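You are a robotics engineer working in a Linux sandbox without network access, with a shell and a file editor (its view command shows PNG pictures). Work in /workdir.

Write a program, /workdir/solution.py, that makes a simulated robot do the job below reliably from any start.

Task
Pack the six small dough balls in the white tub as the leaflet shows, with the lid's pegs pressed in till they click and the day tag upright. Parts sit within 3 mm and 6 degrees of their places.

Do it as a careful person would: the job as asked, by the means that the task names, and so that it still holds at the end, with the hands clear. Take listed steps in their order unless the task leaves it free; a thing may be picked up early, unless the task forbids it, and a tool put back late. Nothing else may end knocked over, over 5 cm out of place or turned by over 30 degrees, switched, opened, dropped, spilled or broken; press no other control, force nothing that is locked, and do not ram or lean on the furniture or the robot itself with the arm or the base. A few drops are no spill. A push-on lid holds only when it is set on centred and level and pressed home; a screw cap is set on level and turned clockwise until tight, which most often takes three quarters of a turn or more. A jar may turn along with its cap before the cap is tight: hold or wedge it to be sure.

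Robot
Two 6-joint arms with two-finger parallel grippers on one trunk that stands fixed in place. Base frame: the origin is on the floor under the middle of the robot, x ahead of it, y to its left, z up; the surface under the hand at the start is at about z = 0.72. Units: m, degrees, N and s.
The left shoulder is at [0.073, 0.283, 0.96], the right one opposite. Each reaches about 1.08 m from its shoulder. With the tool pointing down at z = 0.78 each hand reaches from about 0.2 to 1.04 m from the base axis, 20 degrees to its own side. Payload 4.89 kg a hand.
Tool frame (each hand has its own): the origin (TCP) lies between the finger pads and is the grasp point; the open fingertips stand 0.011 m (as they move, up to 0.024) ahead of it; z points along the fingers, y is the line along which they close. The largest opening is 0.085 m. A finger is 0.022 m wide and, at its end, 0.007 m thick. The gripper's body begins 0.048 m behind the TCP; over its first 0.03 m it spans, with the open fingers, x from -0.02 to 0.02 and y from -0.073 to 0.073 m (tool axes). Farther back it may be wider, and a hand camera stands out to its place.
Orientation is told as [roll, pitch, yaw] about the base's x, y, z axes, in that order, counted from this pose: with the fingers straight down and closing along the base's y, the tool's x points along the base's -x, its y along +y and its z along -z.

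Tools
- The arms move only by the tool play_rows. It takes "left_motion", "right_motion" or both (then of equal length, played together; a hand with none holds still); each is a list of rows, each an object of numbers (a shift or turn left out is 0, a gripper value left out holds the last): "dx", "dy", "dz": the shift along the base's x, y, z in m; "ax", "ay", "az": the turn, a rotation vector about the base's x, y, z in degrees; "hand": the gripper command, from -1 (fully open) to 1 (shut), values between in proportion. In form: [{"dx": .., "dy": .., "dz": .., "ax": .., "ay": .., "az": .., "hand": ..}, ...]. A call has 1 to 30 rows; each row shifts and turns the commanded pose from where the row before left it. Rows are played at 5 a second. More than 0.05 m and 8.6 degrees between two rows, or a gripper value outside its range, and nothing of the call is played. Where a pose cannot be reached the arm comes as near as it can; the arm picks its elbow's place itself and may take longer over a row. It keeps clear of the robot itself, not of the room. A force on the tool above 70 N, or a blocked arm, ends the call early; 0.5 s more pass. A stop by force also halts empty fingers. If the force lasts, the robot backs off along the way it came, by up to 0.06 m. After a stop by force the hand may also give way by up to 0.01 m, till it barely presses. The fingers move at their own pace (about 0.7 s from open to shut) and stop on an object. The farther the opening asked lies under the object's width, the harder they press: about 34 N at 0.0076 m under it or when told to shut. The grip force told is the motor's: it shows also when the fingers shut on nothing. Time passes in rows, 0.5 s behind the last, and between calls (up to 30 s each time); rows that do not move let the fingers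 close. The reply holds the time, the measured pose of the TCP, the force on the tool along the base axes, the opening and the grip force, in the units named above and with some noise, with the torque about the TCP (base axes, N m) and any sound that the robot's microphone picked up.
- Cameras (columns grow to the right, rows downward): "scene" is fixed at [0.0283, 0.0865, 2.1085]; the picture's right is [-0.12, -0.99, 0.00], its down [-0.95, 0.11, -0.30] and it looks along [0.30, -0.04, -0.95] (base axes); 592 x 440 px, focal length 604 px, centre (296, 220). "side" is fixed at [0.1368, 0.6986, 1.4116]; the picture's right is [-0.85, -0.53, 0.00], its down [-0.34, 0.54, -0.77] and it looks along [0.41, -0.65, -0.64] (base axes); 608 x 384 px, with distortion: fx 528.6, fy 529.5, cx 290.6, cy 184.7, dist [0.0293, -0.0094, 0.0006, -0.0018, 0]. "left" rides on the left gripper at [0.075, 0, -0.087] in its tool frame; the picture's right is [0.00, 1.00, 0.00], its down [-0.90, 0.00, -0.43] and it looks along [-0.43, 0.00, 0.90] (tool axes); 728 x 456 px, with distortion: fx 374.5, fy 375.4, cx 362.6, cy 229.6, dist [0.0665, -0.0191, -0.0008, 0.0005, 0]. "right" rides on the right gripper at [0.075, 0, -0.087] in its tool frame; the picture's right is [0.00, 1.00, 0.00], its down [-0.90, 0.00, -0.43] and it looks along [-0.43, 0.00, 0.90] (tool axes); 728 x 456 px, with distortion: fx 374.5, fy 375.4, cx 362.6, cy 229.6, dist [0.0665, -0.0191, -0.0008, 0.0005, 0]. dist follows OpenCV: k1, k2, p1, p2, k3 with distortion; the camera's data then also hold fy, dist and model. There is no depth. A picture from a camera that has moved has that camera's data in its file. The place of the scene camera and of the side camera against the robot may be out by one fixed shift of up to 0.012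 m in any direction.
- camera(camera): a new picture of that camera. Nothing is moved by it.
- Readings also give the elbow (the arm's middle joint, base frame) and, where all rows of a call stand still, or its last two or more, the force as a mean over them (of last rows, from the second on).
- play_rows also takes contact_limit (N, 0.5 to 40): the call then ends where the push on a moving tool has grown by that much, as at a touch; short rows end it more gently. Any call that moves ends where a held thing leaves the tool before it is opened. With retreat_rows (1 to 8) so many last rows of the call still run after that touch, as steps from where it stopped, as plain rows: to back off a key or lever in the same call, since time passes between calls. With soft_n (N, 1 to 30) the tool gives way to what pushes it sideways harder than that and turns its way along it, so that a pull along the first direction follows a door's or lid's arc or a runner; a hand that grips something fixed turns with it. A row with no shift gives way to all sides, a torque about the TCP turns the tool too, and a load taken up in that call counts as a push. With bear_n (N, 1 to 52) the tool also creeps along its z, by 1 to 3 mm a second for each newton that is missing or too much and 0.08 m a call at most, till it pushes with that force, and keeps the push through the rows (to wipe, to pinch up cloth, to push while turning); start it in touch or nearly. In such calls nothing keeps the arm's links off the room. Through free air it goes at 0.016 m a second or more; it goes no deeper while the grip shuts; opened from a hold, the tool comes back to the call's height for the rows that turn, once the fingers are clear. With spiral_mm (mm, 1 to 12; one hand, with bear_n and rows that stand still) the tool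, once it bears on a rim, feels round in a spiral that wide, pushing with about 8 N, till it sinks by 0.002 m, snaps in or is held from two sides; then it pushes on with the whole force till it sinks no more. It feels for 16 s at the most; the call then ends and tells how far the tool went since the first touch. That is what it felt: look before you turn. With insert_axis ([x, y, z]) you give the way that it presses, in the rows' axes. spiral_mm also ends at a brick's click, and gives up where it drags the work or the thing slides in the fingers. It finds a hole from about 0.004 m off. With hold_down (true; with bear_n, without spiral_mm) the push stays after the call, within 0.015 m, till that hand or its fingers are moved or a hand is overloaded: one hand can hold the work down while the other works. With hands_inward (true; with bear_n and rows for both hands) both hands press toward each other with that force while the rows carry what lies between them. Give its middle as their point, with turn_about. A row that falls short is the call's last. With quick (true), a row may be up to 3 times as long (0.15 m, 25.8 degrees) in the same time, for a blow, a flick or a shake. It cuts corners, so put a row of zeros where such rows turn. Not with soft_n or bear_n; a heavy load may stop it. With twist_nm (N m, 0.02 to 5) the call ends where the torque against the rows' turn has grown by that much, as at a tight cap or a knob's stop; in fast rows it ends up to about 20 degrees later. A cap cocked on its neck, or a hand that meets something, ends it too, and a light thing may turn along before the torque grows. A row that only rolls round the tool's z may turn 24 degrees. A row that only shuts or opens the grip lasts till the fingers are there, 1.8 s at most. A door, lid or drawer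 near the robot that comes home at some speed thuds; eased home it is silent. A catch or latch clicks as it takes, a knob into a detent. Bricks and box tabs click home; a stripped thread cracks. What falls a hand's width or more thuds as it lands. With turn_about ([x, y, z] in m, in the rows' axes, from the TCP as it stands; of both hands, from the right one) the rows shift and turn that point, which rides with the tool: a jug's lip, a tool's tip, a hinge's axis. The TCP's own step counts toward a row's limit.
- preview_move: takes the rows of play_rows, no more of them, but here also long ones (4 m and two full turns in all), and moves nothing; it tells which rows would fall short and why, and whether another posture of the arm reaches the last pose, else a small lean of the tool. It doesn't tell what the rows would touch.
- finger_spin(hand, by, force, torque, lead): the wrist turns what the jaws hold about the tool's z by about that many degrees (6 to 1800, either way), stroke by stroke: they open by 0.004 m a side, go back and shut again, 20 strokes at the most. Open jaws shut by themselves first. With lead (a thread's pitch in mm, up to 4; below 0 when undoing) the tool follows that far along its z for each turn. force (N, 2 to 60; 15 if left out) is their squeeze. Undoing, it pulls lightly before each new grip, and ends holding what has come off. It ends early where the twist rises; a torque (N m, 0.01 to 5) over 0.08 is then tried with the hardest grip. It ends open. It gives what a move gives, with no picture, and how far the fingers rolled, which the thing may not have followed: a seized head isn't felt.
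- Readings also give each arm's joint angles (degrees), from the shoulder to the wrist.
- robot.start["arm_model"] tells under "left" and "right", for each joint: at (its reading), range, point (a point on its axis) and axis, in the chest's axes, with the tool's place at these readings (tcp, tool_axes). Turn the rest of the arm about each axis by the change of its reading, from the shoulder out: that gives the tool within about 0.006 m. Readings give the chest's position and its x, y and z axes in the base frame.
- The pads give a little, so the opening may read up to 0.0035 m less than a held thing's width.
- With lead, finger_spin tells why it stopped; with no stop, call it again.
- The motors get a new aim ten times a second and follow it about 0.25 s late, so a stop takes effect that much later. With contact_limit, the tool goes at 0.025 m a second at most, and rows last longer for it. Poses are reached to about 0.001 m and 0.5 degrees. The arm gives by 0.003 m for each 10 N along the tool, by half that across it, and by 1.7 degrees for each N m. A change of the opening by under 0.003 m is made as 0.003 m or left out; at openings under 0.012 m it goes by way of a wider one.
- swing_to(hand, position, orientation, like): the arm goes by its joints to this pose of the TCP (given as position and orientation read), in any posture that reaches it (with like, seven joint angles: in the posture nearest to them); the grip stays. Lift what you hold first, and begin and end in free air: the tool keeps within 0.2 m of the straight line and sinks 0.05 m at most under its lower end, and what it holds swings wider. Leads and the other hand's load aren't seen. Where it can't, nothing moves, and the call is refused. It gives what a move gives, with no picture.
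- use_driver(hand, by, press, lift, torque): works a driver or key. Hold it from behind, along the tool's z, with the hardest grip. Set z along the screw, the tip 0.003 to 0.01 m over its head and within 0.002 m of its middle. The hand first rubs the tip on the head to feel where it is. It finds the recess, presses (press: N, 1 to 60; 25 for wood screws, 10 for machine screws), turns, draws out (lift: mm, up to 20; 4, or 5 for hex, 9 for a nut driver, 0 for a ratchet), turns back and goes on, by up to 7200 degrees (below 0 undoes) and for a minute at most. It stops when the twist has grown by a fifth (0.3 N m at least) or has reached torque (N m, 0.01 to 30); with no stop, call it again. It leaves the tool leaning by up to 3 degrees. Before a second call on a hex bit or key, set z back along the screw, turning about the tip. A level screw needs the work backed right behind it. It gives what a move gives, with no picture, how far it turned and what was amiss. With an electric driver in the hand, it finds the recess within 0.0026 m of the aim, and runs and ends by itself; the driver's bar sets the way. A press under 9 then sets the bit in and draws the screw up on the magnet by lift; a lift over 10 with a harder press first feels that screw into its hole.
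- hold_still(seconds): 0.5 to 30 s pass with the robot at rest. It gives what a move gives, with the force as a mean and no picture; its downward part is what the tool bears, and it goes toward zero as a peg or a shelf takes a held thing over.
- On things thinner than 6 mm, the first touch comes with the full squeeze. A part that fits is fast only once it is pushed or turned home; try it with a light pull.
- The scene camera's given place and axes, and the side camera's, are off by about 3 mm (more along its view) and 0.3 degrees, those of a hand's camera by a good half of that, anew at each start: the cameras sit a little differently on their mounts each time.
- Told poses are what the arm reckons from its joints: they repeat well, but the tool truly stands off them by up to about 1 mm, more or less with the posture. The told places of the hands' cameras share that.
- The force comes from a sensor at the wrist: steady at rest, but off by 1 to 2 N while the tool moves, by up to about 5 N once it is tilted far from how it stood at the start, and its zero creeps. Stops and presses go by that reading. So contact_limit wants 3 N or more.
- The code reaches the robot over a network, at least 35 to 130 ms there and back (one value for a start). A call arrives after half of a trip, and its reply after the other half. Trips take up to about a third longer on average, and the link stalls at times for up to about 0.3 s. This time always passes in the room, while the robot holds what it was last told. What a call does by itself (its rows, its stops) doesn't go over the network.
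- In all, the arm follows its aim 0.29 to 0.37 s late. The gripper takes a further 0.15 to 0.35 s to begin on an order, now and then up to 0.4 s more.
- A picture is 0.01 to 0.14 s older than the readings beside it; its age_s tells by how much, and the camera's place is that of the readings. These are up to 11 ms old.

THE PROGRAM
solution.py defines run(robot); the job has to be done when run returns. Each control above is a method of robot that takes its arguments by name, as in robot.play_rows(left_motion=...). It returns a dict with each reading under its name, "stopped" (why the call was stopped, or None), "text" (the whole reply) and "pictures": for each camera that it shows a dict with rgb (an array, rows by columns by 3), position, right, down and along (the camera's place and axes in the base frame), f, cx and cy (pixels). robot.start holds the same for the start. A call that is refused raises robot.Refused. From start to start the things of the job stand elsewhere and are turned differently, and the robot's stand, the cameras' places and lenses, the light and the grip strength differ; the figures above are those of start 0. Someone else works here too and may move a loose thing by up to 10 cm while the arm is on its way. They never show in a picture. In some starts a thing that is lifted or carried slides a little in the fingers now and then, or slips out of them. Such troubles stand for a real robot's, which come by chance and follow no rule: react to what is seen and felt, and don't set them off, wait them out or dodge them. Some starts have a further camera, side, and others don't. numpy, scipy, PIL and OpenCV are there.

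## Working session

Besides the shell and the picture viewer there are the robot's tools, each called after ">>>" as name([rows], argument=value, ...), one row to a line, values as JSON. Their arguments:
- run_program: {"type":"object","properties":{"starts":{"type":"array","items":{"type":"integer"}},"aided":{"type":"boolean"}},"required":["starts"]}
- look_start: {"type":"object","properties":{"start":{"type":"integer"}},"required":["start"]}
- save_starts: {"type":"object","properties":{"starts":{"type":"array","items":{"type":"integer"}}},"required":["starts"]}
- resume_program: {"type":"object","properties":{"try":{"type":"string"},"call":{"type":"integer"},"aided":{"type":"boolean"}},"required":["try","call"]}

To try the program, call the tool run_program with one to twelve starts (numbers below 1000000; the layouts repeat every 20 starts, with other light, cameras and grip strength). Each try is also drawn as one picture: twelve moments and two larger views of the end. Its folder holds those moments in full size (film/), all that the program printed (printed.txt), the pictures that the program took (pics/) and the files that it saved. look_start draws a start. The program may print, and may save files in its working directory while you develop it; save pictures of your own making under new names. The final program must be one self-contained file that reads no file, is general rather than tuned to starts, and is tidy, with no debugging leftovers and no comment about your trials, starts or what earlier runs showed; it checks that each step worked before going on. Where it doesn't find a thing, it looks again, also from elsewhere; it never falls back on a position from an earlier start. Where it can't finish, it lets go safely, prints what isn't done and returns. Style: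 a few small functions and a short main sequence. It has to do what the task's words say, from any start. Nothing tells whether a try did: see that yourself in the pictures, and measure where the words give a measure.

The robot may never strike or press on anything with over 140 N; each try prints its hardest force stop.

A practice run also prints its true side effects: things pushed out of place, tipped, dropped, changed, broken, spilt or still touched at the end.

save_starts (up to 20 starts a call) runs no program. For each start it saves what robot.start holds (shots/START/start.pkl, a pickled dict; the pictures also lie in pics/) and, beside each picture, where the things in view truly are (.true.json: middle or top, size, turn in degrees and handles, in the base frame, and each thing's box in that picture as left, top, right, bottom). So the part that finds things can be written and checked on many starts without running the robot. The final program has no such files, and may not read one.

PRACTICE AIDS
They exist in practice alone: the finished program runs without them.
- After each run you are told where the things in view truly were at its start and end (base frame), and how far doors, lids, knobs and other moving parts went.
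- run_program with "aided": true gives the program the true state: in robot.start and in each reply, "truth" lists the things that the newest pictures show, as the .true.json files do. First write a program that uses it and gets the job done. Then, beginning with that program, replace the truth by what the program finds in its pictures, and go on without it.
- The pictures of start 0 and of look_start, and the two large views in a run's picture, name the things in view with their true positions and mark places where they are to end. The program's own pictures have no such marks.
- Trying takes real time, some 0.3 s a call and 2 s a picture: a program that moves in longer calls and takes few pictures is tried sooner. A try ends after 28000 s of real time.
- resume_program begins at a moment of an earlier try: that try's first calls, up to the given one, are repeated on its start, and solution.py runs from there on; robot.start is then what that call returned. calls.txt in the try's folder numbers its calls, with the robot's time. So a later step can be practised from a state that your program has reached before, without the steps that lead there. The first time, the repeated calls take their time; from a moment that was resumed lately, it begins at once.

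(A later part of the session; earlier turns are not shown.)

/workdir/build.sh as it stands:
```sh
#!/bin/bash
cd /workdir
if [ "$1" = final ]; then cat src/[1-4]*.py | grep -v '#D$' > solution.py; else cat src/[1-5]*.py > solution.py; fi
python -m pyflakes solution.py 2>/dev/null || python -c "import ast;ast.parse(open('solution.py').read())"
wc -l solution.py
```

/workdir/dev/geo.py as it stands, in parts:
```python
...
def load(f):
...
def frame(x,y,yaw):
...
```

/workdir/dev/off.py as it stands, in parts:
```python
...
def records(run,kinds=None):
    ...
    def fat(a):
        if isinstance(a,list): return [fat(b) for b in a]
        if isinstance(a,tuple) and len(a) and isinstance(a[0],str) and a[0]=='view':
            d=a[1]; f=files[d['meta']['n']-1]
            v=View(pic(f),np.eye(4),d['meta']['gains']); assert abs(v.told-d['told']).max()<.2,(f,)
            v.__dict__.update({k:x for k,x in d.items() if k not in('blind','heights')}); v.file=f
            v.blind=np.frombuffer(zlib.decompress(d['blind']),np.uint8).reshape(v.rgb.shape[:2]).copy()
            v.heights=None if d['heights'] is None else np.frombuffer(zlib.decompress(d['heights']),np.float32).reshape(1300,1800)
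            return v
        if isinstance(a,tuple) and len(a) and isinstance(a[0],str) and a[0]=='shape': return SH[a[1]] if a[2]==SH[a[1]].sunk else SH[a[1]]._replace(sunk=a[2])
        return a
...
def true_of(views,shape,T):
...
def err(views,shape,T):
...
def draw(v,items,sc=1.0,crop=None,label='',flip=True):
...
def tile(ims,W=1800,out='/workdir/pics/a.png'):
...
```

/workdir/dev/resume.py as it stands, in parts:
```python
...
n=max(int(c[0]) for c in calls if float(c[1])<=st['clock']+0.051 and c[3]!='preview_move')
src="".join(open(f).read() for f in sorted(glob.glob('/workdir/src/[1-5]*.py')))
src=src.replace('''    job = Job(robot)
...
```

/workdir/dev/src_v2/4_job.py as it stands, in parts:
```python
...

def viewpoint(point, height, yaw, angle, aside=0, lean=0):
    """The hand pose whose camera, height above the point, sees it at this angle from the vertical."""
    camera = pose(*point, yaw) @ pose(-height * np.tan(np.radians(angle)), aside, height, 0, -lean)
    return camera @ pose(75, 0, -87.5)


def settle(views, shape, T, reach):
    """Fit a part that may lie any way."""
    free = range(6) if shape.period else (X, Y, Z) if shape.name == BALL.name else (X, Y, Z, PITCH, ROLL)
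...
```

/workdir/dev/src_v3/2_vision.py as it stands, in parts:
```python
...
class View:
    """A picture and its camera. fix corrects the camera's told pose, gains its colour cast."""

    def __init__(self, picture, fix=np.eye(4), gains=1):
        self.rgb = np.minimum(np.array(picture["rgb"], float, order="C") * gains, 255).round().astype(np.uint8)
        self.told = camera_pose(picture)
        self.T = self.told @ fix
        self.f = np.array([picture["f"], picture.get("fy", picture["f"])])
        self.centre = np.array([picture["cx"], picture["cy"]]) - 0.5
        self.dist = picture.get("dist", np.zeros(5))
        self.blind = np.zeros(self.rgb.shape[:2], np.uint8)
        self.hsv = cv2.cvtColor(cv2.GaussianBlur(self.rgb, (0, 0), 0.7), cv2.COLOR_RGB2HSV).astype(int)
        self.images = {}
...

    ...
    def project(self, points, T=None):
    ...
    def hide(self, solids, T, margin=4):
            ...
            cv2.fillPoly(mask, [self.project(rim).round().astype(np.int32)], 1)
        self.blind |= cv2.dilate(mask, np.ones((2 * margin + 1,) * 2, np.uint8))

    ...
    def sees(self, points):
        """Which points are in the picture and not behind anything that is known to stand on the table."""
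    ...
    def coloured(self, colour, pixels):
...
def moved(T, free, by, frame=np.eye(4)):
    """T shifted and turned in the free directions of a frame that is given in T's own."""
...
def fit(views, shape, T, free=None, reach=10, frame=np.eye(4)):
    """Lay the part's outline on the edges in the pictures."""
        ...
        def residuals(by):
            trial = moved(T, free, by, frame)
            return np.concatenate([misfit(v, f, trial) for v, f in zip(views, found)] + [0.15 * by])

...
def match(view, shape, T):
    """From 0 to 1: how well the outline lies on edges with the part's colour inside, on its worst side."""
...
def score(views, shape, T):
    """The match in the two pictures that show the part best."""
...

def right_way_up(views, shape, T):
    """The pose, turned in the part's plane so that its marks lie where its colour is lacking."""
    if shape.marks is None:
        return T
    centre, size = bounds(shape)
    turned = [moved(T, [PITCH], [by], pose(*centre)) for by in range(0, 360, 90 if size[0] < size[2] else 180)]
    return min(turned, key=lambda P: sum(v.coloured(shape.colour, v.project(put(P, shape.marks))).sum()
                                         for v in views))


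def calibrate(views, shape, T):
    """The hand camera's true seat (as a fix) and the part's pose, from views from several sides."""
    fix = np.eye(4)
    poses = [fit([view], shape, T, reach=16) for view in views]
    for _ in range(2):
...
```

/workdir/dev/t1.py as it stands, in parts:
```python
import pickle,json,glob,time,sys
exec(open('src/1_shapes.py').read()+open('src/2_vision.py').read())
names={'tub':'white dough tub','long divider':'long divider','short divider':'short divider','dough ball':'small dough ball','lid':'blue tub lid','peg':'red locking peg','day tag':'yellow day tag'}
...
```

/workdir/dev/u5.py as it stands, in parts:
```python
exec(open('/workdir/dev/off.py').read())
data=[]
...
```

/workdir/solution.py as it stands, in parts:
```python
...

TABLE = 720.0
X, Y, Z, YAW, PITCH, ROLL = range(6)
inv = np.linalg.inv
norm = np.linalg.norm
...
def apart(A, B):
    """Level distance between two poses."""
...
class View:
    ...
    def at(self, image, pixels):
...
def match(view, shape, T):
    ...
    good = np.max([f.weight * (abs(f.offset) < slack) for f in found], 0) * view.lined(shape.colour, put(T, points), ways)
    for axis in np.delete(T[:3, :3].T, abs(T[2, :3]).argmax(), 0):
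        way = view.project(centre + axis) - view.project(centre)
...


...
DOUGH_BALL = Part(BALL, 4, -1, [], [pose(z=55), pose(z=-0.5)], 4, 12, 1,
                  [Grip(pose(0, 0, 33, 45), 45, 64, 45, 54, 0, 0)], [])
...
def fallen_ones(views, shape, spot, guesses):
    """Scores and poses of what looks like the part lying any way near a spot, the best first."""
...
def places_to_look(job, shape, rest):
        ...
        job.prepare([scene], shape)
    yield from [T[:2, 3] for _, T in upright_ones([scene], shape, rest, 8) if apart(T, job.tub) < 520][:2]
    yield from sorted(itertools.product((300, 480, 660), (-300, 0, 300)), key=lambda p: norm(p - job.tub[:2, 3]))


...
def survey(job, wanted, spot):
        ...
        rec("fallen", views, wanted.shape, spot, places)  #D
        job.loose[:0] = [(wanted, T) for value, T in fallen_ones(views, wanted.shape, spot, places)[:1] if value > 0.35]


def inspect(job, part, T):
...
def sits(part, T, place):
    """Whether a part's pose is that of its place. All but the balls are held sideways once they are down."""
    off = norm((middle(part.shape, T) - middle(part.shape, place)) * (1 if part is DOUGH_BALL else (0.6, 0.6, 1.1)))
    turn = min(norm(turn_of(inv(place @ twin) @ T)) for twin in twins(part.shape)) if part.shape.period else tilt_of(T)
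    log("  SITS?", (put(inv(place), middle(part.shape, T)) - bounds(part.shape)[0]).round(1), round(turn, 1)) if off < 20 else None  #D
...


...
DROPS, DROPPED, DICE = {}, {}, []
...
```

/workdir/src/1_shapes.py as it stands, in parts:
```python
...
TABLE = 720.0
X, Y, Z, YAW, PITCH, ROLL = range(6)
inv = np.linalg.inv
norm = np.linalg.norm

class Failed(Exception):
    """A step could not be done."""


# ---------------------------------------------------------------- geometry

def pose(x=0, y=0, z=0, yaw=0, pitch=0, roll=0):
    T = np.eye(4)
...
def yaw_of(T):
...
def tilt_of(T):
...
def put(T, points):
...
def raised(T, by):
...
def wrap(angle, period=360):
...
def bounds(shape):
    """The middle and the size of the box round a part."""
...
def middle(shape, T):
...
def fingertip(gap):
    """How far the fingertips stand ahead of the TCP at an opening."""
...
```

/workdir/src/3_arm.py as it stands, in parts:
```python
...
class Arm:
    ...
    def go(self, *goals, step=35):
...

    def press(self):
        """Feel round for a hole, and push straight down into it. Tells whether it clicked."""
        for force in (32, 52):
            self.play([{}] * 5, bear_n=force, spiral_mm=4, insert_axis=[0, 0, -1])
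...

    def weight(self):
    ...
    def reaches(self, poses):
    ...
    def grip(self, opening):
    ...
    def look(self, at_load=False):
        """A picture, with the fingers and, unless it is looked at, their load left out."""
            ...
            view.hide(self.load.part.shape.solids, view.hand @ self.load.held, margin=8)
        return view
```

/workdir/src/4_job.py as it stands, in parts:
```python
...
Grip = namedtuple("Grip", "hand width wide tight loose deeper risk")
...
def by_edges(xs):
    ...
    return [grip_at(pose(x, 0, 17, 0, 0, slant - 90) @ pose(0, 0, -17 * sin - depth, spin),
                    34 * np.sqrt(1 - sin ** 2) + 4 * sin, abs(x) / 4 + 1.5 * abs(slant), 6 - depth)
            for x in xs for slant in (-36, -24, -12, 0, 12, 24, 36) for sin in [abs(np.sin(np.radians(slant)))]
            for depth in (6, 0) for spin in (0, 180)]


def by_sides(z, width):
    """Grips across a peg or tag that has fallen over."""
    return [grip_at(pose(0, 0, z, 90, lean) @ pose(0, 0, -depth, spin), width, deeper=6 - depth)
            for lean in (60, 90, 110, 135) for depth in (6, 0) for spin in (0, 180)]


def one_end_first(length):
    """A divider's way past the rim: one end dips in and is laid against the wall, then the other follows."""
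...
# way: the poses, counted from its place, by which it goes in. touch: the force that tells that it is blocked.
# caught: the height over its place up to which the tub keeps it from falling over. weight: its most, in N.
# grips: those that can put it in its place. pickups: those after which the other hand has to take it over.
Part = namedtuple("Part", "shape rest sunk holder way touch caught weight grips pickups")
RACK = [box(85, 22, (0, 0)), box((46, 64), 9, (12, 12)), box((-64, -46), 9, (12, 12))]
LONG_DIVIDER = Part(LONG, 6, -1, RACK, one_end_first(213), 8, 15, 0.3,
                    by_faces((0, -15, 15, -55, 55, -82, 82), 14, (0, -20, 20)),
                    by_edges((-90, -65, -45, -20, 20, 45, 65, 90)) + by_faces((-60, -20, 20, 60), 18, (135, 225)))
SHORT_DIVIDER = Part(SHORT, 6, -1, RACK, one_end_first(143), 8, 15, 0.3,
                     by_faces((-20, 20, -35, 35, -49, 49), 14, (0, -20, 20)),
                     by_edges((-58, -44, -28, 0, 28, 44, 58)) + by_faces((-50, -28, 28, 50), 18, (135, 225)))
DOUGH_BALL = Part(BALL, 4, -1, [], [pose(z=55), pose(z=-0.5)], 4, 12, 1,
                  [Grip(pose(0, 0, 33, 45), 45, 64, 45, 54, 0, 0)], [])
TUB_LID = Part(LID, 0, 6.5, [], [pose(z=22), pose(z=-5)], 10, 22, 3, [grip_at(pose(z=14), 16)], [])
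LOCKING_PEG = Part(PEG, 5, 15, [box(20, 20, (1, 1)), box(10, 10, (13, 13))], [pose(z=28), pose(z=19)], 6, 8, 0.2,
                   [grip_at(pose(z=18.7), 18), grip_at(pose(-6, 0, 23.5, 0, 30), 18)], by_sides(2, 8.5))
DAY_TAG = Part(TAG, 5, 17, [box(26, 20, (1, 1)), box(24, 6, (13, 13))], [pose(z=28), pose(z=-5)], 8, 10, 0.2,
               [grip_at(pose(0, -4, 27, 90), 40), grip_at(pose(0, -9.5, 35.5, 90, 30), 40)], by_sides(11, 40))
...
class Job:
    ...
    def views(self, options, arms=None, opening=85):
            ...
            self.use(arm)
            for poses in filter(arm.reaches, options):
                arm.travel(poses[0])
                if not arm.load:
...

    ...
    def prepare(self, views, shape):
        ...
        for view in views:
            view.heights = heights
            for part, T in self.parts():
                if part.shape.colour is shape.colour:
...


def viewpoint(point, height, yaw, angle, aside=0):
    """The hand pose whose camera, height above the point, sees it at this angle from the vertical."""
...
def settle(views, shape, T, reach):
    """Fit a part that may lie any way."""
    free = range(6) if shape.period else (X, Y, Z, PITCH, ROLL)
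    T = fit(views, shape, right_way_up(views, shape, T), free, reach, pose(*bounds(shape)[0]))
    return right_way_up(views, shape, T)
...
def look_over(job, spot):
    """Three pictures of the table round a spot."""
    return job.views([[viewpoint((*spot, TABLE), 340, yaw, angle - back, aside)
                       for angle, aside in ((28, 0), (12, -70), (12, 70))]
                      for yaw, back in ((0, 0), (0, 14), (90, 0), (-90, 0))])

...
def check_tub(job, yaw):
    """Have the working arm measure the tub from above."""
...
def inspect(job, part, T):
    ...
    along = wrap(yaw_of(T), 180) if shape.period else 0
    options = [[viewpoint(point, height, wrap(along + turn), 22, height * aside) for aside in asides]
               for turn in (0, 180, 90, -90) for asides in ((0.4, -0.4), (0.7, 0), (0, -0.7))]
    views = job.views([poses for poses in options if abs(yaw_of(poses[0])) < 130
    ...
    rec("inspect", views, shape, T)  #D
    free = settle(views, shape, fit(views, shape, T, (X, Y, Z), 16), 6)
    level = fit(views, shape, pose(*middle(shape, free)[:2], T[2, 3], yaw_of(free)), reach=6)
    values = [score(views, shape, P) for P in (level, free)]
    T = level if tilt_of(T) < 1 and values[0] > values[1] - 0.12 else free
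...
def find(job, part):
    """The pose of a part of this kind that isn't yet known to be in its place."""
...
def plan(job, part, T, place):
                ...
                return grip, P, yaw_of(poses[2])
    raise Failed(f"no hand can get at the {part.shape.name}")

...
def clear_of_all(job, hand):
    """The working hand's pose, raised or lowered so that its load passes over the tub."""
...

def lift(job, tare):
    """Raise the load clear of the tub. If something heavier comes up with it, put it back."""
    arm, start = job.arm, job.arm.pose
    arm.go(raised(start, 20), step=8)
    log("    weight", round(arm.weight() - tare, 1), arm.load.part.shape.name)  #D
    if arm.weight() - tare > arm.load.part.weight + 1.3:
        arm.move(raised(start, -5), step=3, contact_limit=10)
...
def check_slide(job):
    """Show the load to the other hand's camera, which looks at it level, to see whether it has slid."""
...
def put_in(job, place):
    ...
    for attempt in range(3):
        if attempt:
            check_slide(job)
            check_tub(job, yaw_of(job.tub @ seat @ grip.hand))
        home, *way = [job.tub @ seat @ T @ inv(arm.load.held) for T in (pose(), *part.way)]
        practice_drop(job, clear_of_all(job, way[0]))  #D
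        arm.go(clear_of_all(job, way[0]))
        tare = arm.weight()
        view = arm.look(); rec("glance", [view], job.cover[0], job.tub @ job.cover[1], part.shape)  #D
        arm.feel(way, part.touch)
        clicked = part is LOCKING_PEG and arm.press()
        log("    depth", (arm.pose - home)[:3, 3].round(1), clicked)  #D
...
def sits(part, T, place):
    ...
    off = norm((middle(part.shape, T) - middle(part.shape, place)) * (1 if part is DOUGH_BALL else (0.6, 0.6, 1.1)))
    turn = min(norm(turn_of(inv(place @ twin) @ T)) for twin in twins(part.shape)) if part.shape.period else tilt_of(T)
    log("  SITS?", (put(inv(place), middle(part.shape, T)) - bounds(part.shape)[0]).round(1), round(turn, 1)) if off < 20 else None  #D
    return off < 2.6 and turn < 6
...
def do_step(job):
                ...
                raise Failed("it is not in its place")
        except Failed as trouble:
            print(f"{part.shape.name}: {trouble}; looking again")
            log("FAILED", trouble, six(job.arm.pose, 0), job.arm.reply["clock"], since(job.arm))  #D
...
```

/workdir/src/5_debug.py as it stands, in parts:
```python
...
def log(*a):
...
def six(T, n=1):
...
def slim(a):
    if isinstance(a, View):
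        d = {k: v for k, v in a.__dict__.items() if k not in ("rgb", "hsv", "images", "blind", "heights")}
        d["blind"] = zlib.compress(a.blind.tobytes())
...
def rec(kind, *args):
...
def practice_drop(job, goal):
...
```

```bash
cd /workdir; cat > dev/ed.py <<'E'
S,V,A,J,D=['/workdir/src/'+n for n in('1_shapes.py','2_vision.py','3_arm.py','4_job.py','5_debug.py')]
def sub(f,a,b):
    s=open(f).read(); assert s.count(a)==1,(f,a,s.count(a)); open(f,'w').write(s.replace(a,b))
def func(f,name,new):
    import re
    s=open(f).read(); m=re.search(r'^def '+name+r'\(.*?(?=^\S|\Z)',s,re.S|re.M); assert m,name
    open(f,'w').write(s[:m.start()]+(new.strip('\n')+'\n\n\n' if new.strip() else '')+s[m.end():])
E
python - <<'E'
exec(open('dev/ed.py').read())
sub(V,"        self.blind = np.zeros(self.rgb.shape[:2], np.uint8)\n","        self.blind = self.own = np.zeros(self.rgb.shape[:2], np.uint8)\n")
sub(V,"        self.blind |= cv2.dilate(mask","        self.blind = self.blind | cv2.dilate(mask")
sub(V,'''fix corrects the camera's told pose, gains its colour cast."""''','''fix corrects the camera's told pose, gains its colour cast.

    blind marks the pixels that are left out, own those of them that the camera's own hand covers.
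    """''')
sub(A,"        return view\n","        view.own = view.blind\n        return view\n")
sub(J,"            view.heights = heights\n","            view.heights, view.blind = heights, view.own\n")
sub(V,"+ [0.15 * by])","+ [0.1 * by] * 50)")
func(V,'right_way_up','''
def right_way_up(views, shape, T):
    """The pose, turned in the part's plane so that its marks lie where its colour is seen to be lacking."""
    if shape.marks is None:
        return T

    def lacking(P):
        marks = put(P, shape.marks)
        return sum((view.sees(marks) & ~view.coloured(shape.colour, view.project(marks))).sum() for view in views)

    centre, size = bounds(shape)
    turns = range(0, 360, 90 if size[0] < size[2] else 180)
    return max((moved(T, [PITCH], [by], pose(*centre)) for by in turns), key=lacking)
''')
sub(A,'''    def press(self):
        """Feel round for a hole, and push straight down into it. Tells whether it clicked."""
        for force in (32, 52):''','''    def press(self, forces):
        """Feel round for a hole, and push straight down into it, harder each time. Tells whether it clicked."""
        for force in forces:''')
sub(J,'''# caught: the height over its place up to which the tub keeps it from falling over. weight: its most, in N.
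''','''# push: the forces with which it is pressed in at the end of that way. weight: its most, in N.
# caught: the height over its place up to which the tub keeps it from falling over.
''')
sub(J,"way touch caught weight grips","way touch push weight caught grips")
sub(J,"one_end_first(213), 8, 15, 0.3,","one_end_first(213), 8, (), 0.4, 15,")
sub(J,"one_end_first(143), 8, 15, 0.3,","one_end_first(143), 8, (), 0.4, 15,")
sub(J,"pose(z=-0.5)], 4, 12, 1,","pose(z=-0.5)], 4, (), 1, 12,")
sub(J,"pose(z=-5)], 10, 22, 3,","pose(z=-5)], 10, (), 3, 22,")
sub(J,"[pose(z=28), pose(z=19)], 6, 8, 0.2,","[pose(z=28), pose(z=19)],\n                   6, (32, 52), 0.2, 8,")
sub(J,"[pose(z=28), pose(z=-5)], 8, 10, 0.2,","[pose(z=28), pose(z=18)],\n               6, (10,), 0.2, 10,")
sub(J,"part.weight + 1.3","part.weight + 2.2")
sub(J,"clicked = part is LOCKING_PEG and arm.press()","clicked = arm.press(part.push)")
func(J,'grip_at','''
def grip_at(tips, width, risk=0, deeper=0, slack=12):
    """A firm grip, given by the pose of the fingertips in the part's frame."""
    risk += 3 * deeper + 5 * (12 - slack)
    return Grip(tips @ pose(z=fingertip(width)), width, width + slack, 0, width + 8, deeper, risk)
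''')
sub(J,'''abs(x) / 4 + 1.5 * abs(slant), 6 - depth)''','''abs(x) / 4 + 1.5 * abs(slant), 6 - depth, slack)''')
sub(J,'''            for depth in (6, 0) for spin in (0, 180)]


def by_sides''','''            for depth in (6, 0) for spin in (0, 180) for slack in (12, 5)]


def by_sides''')
sub(J,'''width, deeper=6 - depth)
            for lean in (60, 90, 110, 135) for depth in (6, 0) for spin in (0, 180)]''','''width, 0, 6 - depth, slack)
            for lean in (60, 90, 110, 135) for depth in (6, 0) for spin in (0, 180) for slack in (12, 5)]''')
func(J,'viewpoint','''
def viewpoint(point, height, yaw, angle, aside=0, lean=0):
    """The hand pose whose camera, height above the point, sees it at this angle from the vertical.

    With lean, all that is tipped away from the robot, which gives a near arm more room.
    """
    return pose(*point, 0, lean) @ pose(yaw=yaw) @ pose(75 - height * np.tan(np.radians(angle)), aside, height - 87.5)
''')
sub(J,'''    return job.views([[viewpoint((*spot, TABLE), 340, yaw, angle - back, aside)
                       for angle, aside in ((28, 0), (12, -70), (12, 70))]
                      for yaw, back in ((0, 0), (0, 14), (90, 0), (-90, 0))])''','''    return job.views([[viewpoint((*spot, TABLE), 340, yaw, angle, aside, lean)
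                       for angle, aside in ((28, 0), (12, -70), (12, 70))]
                      for yaw, lean in ((0, 0), (0, 15), (0, 30), (90, 0), (-90, 0))])''')
sub(J,'''    options = [[viewpoint(point, height, wrap(along + turn), 22, height * aside) for aside in asides]
               for turn in (0, 180, 90, -90) for asides''','''    options = [[viewpoint(point, height, wrap(along + turn), 22, height * aside, lean) for aside in asides]
               for lean in (0, 20, 40) for turn in (0, 180, 90, -90) for asides''')
sub(J,'''    free = settle(views, shape, fit(views, shape, T, (X, Y, Z), 16), 6)
    level = fit(views, shape, pose(*middle(shape, free)[:2], T[2, 3], yaw_of(free)), reach=6)
''','''    shifted = fit(views, shape, T, (X, Y, Z), 16)
    free = settle(views, shape, shifted, 6)
    level = fit(views, shape, raised(shifted, T[2, 3] - shifted[2, 3]), reach=6)
''')
sub(J,'''            for poses in filter(arm.reaches, options):
''','''            for poses in (poses for poses in options if max(map(arm.strain, poses)) < 200 and arm.reaches(poses)):
''')
sub(J,'''        if attempt:
            check_slide(job)
            check_tub(job, yaw_of(job.tub @ seat @ grip.hand))
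        home, *way = [job.tub @ seat @ T @ inv(arm.load.held) for T in (pose(), *part.way)]
        practice_drop(job, clear_of_all(job, way[0]))  #D
        arm.go(clear_of_all(job, way[0]))
        tare = arm.weight()
        view = arm.look(); rec("glance", [view], job.cover[0], job.tub @ job.cover[1], part.shape)  #D
        arm.feel''','''        practice_drop(job, clear_of_all(job, job.tub @ seat @ part.way[0] @ inv(arm.load.held)))  #D
        arm.go(clear_of_all(job, job.tub @ seat @ part.way[0] @ inv(arm.load.held)))
        if attempt or part is not TUB_LID and match(arm.look(), job.cover[0], job.tub @ job.cover[1]) < 0.3:
            check_tub(job, yaw_of(arm.pose))
        home, *way = [job.tub @ seat @ T @ inv(arm.load.held) for T in (pose(), *part.way)]
        arm.go(clear_of_all(job, way[0]))
        tare = arm.weight()
        arm.feel''')
sub(J,'''        lift(job, tare)
    raise Failed("it doesn't go in")''','''        lift(job, tare)
        check_slide(job)
    raise Failed("it doesn't go in")''')
sub(J,'''if part.shape.period else tilt_of(T)
''','''if part.shape.period else abs(wrap(tilt_of(T), 180))
''')
sub(S,'''class Failed(Exception):
    """A step could not be done."""
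''','''class Failed(Exception):
    """A step could not be done."""


class NoRoom(Failed):
    """No hand can get at a part."""
''')
sub(J,'''raise Failed(f"no hand can get at the {part.shape.name}")''','''raise NoRoom''')
sub(J,'''        except Failed as trouble:
            print(f"{part.shape.name}: {trouble}; looking again")''','''        except NoRoom:
            log("NOROOM", six(T, 0))  #D
            job.loose.append((part, T))
            T = find(job, part)
        except Failed as trouble:
            print(f"{part.shape.name}: {trouble}; looking again")''')
sub(D,'''"blind", "heights")}''','''"blind", "heights", "own")}
        d["own"] = zlib.compress(a.own.tobytes())''')
sub('dev/off.py',"k not in('blind','heights')","k not in('blind','heights','own')")
sub('dev/off.py',"            v.heights=None","            v.own=np.frombuffer(zlib.decompress(d['own']),np.uint8).reshape(v.rgb.shape[:2]).copy() if 'own' in d else v.blind\n            v.heights=None")
E
./build.sh; cat > /tmp/a.py <<'E'
exec(open('dev/off.py').read())
for run in sys.argv[1:]:
    for k,(views,shape,T) in records(run,['inspect']):
        shifted=fit(views, shape, T, (X, Y, Z), 16)
        free = settle(views, shape, shifted, 6)
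        level = fit(views, shape, raised(shifted, T[2, 3] - shifted[2, 3]), reach=6)
        sc=[round(score(views,shape,P),2) for P in (level,free)]
        P=level if tilt_of(T)<1 and sc[0]>sc[1]-.12 else free
        e=err(views,shape,P)
        if P is free or max(sc)<0.65 or norm(e)>2: print(run,shape.name,'FREE' if P is free else '',six(P),sc,e.round(1),true_of(views,shape,P)['tilt'])
E
python /tmp/a.py 021_start10 021_start6 021_start2 021_start4 > /tmp/o1 & python /tmp/a.py 021_start0 021_start1 021_start9 021_start13 > /tmp/o2; wait; cat /tmp/o1 /tmp/o2
```

```text
1332 solution.py
021_start10 short divider FREE [455.2 -23.6 724.7 -0.3 0.1 -1.4] [0.86, 0.98] [ 2.8 -0.8 -0.7] 1
021_start10 short divider  [454.2 49.9 724 -0.2 0 0] [0.95, 0.96] [2.8 0.1 0. ] 0
021_start10 day tag FREE [366.6 13.1 730.3 -89.2 -0.7 -0.3] [0.32, 0.85] [ 1.3 -0.3 -0.3] 0
021_start6 long divider FREE [469.3 -77.5 726.1 -81.1 0 0.5] [0.71, 0.86] [-0.2  0.5 -0.1] 0
021_start6 short divider FREE [634.8 -90.5 723.8 3.8 -0.2 0.1] [0.33, 0.63] [-0.7  0.6  0.2] 0
021_start6 short divider FREE [398.4 -88.1 726.4 99.1 -0.1 7.8] [0.83, 0.85] [-0.7  0.7 -0.2] 8
021_start6 dough ball FREE [674.7 299.4 723.9 83.7 61.5 171.4] [0.0, 0.0] [-18.6 -23.5  25.1] 0
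021_start6 dough ball FREE [651 147.7 726.8 0.1 -4.7 -5.8] [0.61, 0.96] [0.4 0.6 0.4] 11
021_start6 dough ball  [497.2 272 724 0 0 0] [0.37, 0.36] [0.8 0.  0. ] 0
021_start6 day tag FREE [646.1 778.1 716.6 -179.3 8.9 -76.1] [0.28, 0.36] [-104.6 -815.8   30.9] 0
021_start6 day tag FREE [540.7 -59.8 730.3 -86.7 0.1 -0.3] [0.32, 0.87] [ 0.1 -0.1 -0.3] 0
021_start2 short divider  [466.3 30.3 724 4 0 0] [0.83, 0.94] [2.7 0.7 0. ] 0
021_start4 short divider  [446.3 -34.9 724 2.1 0 0] [0.66, 0.62] [ 2.7 -0.1  0. ] 0
021_start4 peg FREE [268.6 -181.8 724.6 0 -2.3 1.9] [0.81, 0.96] [-1.  -0.7  0.7] 0
021_start1 short divider FREE [479 -96.6 740.6 98.8 -0.2 -91.9] [0.95, 0.96] [-0.2  0.2 -0. ] 90
021_start1 short divider  [440.6 -104.5 726 -81.3 0 0] [0.51, 0.5] [0.4 0.5 0. ] 0
021_start1 short divider FREE [477 -97.9 739.6 -81.8 0.2 86.7] [0.9, 0.87] [-0.2  0.4 -0.5] 90
021_start9 long divider FREE [455.2 -130.4 723.9 -85.7 -0.2 0.1] [0.74, 0.92] [0.8 0.4 0.1] 0
021_start9 short divider FREE [243.2 -137.9 726.9 -86.4 0 -7.7] [0.9, 0.9] [ 0.5  0.7 -0.7] 8
021_start9 dough ball  [461.4 211.1 724 0 0 0] [0.5, 0.49] [-0.4 -0.1  0. ] 0
021_start9 dough ball  [383.4 192.2 724 0 0 0] [0.64, 0.58] [-0.4  0.8  0. ] 0
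021_start9 dough ball  [306 173.1 724 0 0 0] [0.3, 0.33] [0.  0.9 0. ] 0
021_start13 dough ball FREE [358.6 174.2 755.8 55.3 7.8 174] [0.43, 0.71] [ 0.3 -1.3  1.9] 0
```

```bash
cd /workdir; cat > /tmp/a.py <<'E'
exec(open('dev/off.py').read())
ims=[]
for run,xy in [('021_start6',(497,272)),('021_start9',(306,173)),('021_start9',(461,211)),('021_start1',(440,-104))]:
    L=[a for k,a in records(run,['inspect']) if norm(a[2][:2,3]-xy)<4]
    views,shape,T=L[-1]
    P=fit(views,shape,T,reach=6)
    print([round(match(v,shape,P),2) for v in views])
    ims+=[draw(v,[(shape,P)],2 if shape.name!='short divider' else 1.2,(440,400)) for v in views]
tile(ims)
E
python /tmp/a.py
```

```text
[0.37, 0.36]
[0.95, 0.95]
[0.56, 0.46]
[0.48, 0.53]
```

View /workdir/pics/a.png

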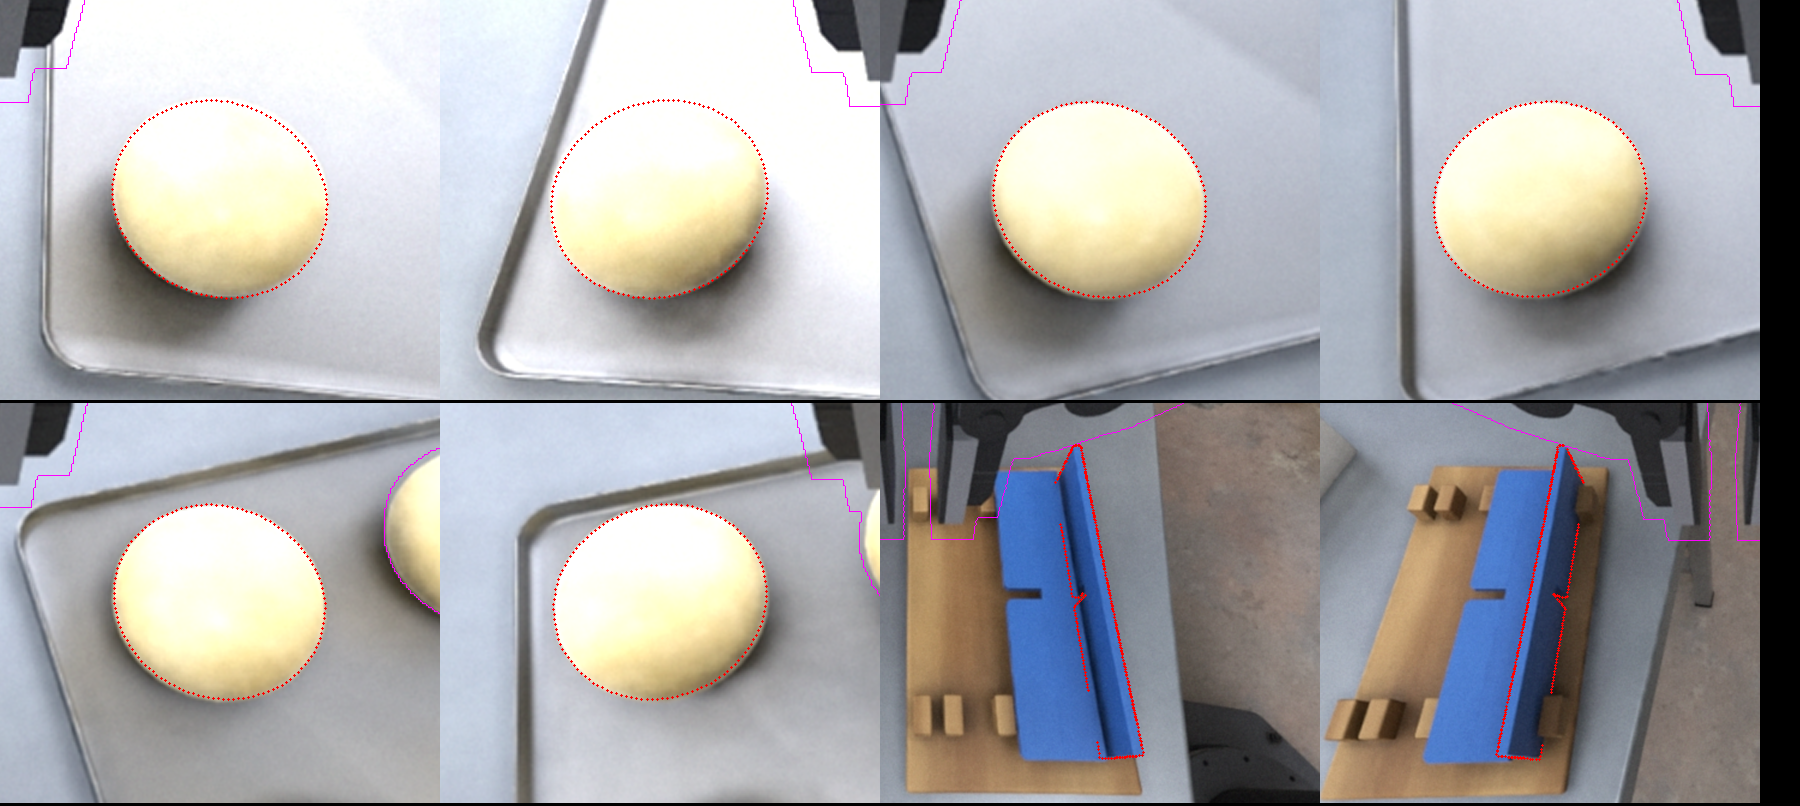

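```bash
cd /workdir; python - <<'E'
exec(open('dev/ed.py').read())
sub(V,'''    for axis in np.delete(T[:3, :3].T''','''    glare = view.at(view.rgb, found[0].pixels - 3 * ways).min(1) > 235
    good = np.maximum(good, 0.45 * glare * shape.colour.pale)
    for axis in np.delete(T[:3, :3].T''')
sub(J,'''    off = norm((middle(part.shape, T) - middle(part.shape, place)) * (1 if part is DOUGH_BALL else (0.6, 0.6, 1.1)))
''','''    shift = middle(part.shape, T - place) @ place[:3, :3]
    off = norm(shift * (1 if part is DOUGH_BALL else (0.3, 0.7, 1.1)))
''')
sub(J,'''        job.loose[:0] = [(wanted, T) for value, T in fallen_ones(views, wanted.shape, spot, places)[:1] if value > 0.35]
''','''        job.loose[:0] = [(wanted, T) for value, T in fallen_ones(views, wanted.shape, spot, places)[:1] if value > 0.35]
    job.loose = [(part, T) for part, T in job.loose if apart(T, job.tub) < WORK_AREA]
''')
sub(J,"if apart(T, job.tub) < 520]","if apart(T, job.tub) < WORK_AREA]")
sub(S,"TABLE = 720.0\n","TABLE = 720.0\nWORK_AREA = 510  # things farther from the tub belong to other jobs\n")
E
./build.sh; cat >> solution.py <<'E'

DROPS.update({"long divider": (0.5, 1), "short divider": (0.5, 1), "dough ball": (0.35, 1), "lid": (0.7, 1), "peg": (0.6, 1), "day tag": (1, 1), "seed": 1})
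E
```

```text
1337 solution.py
```

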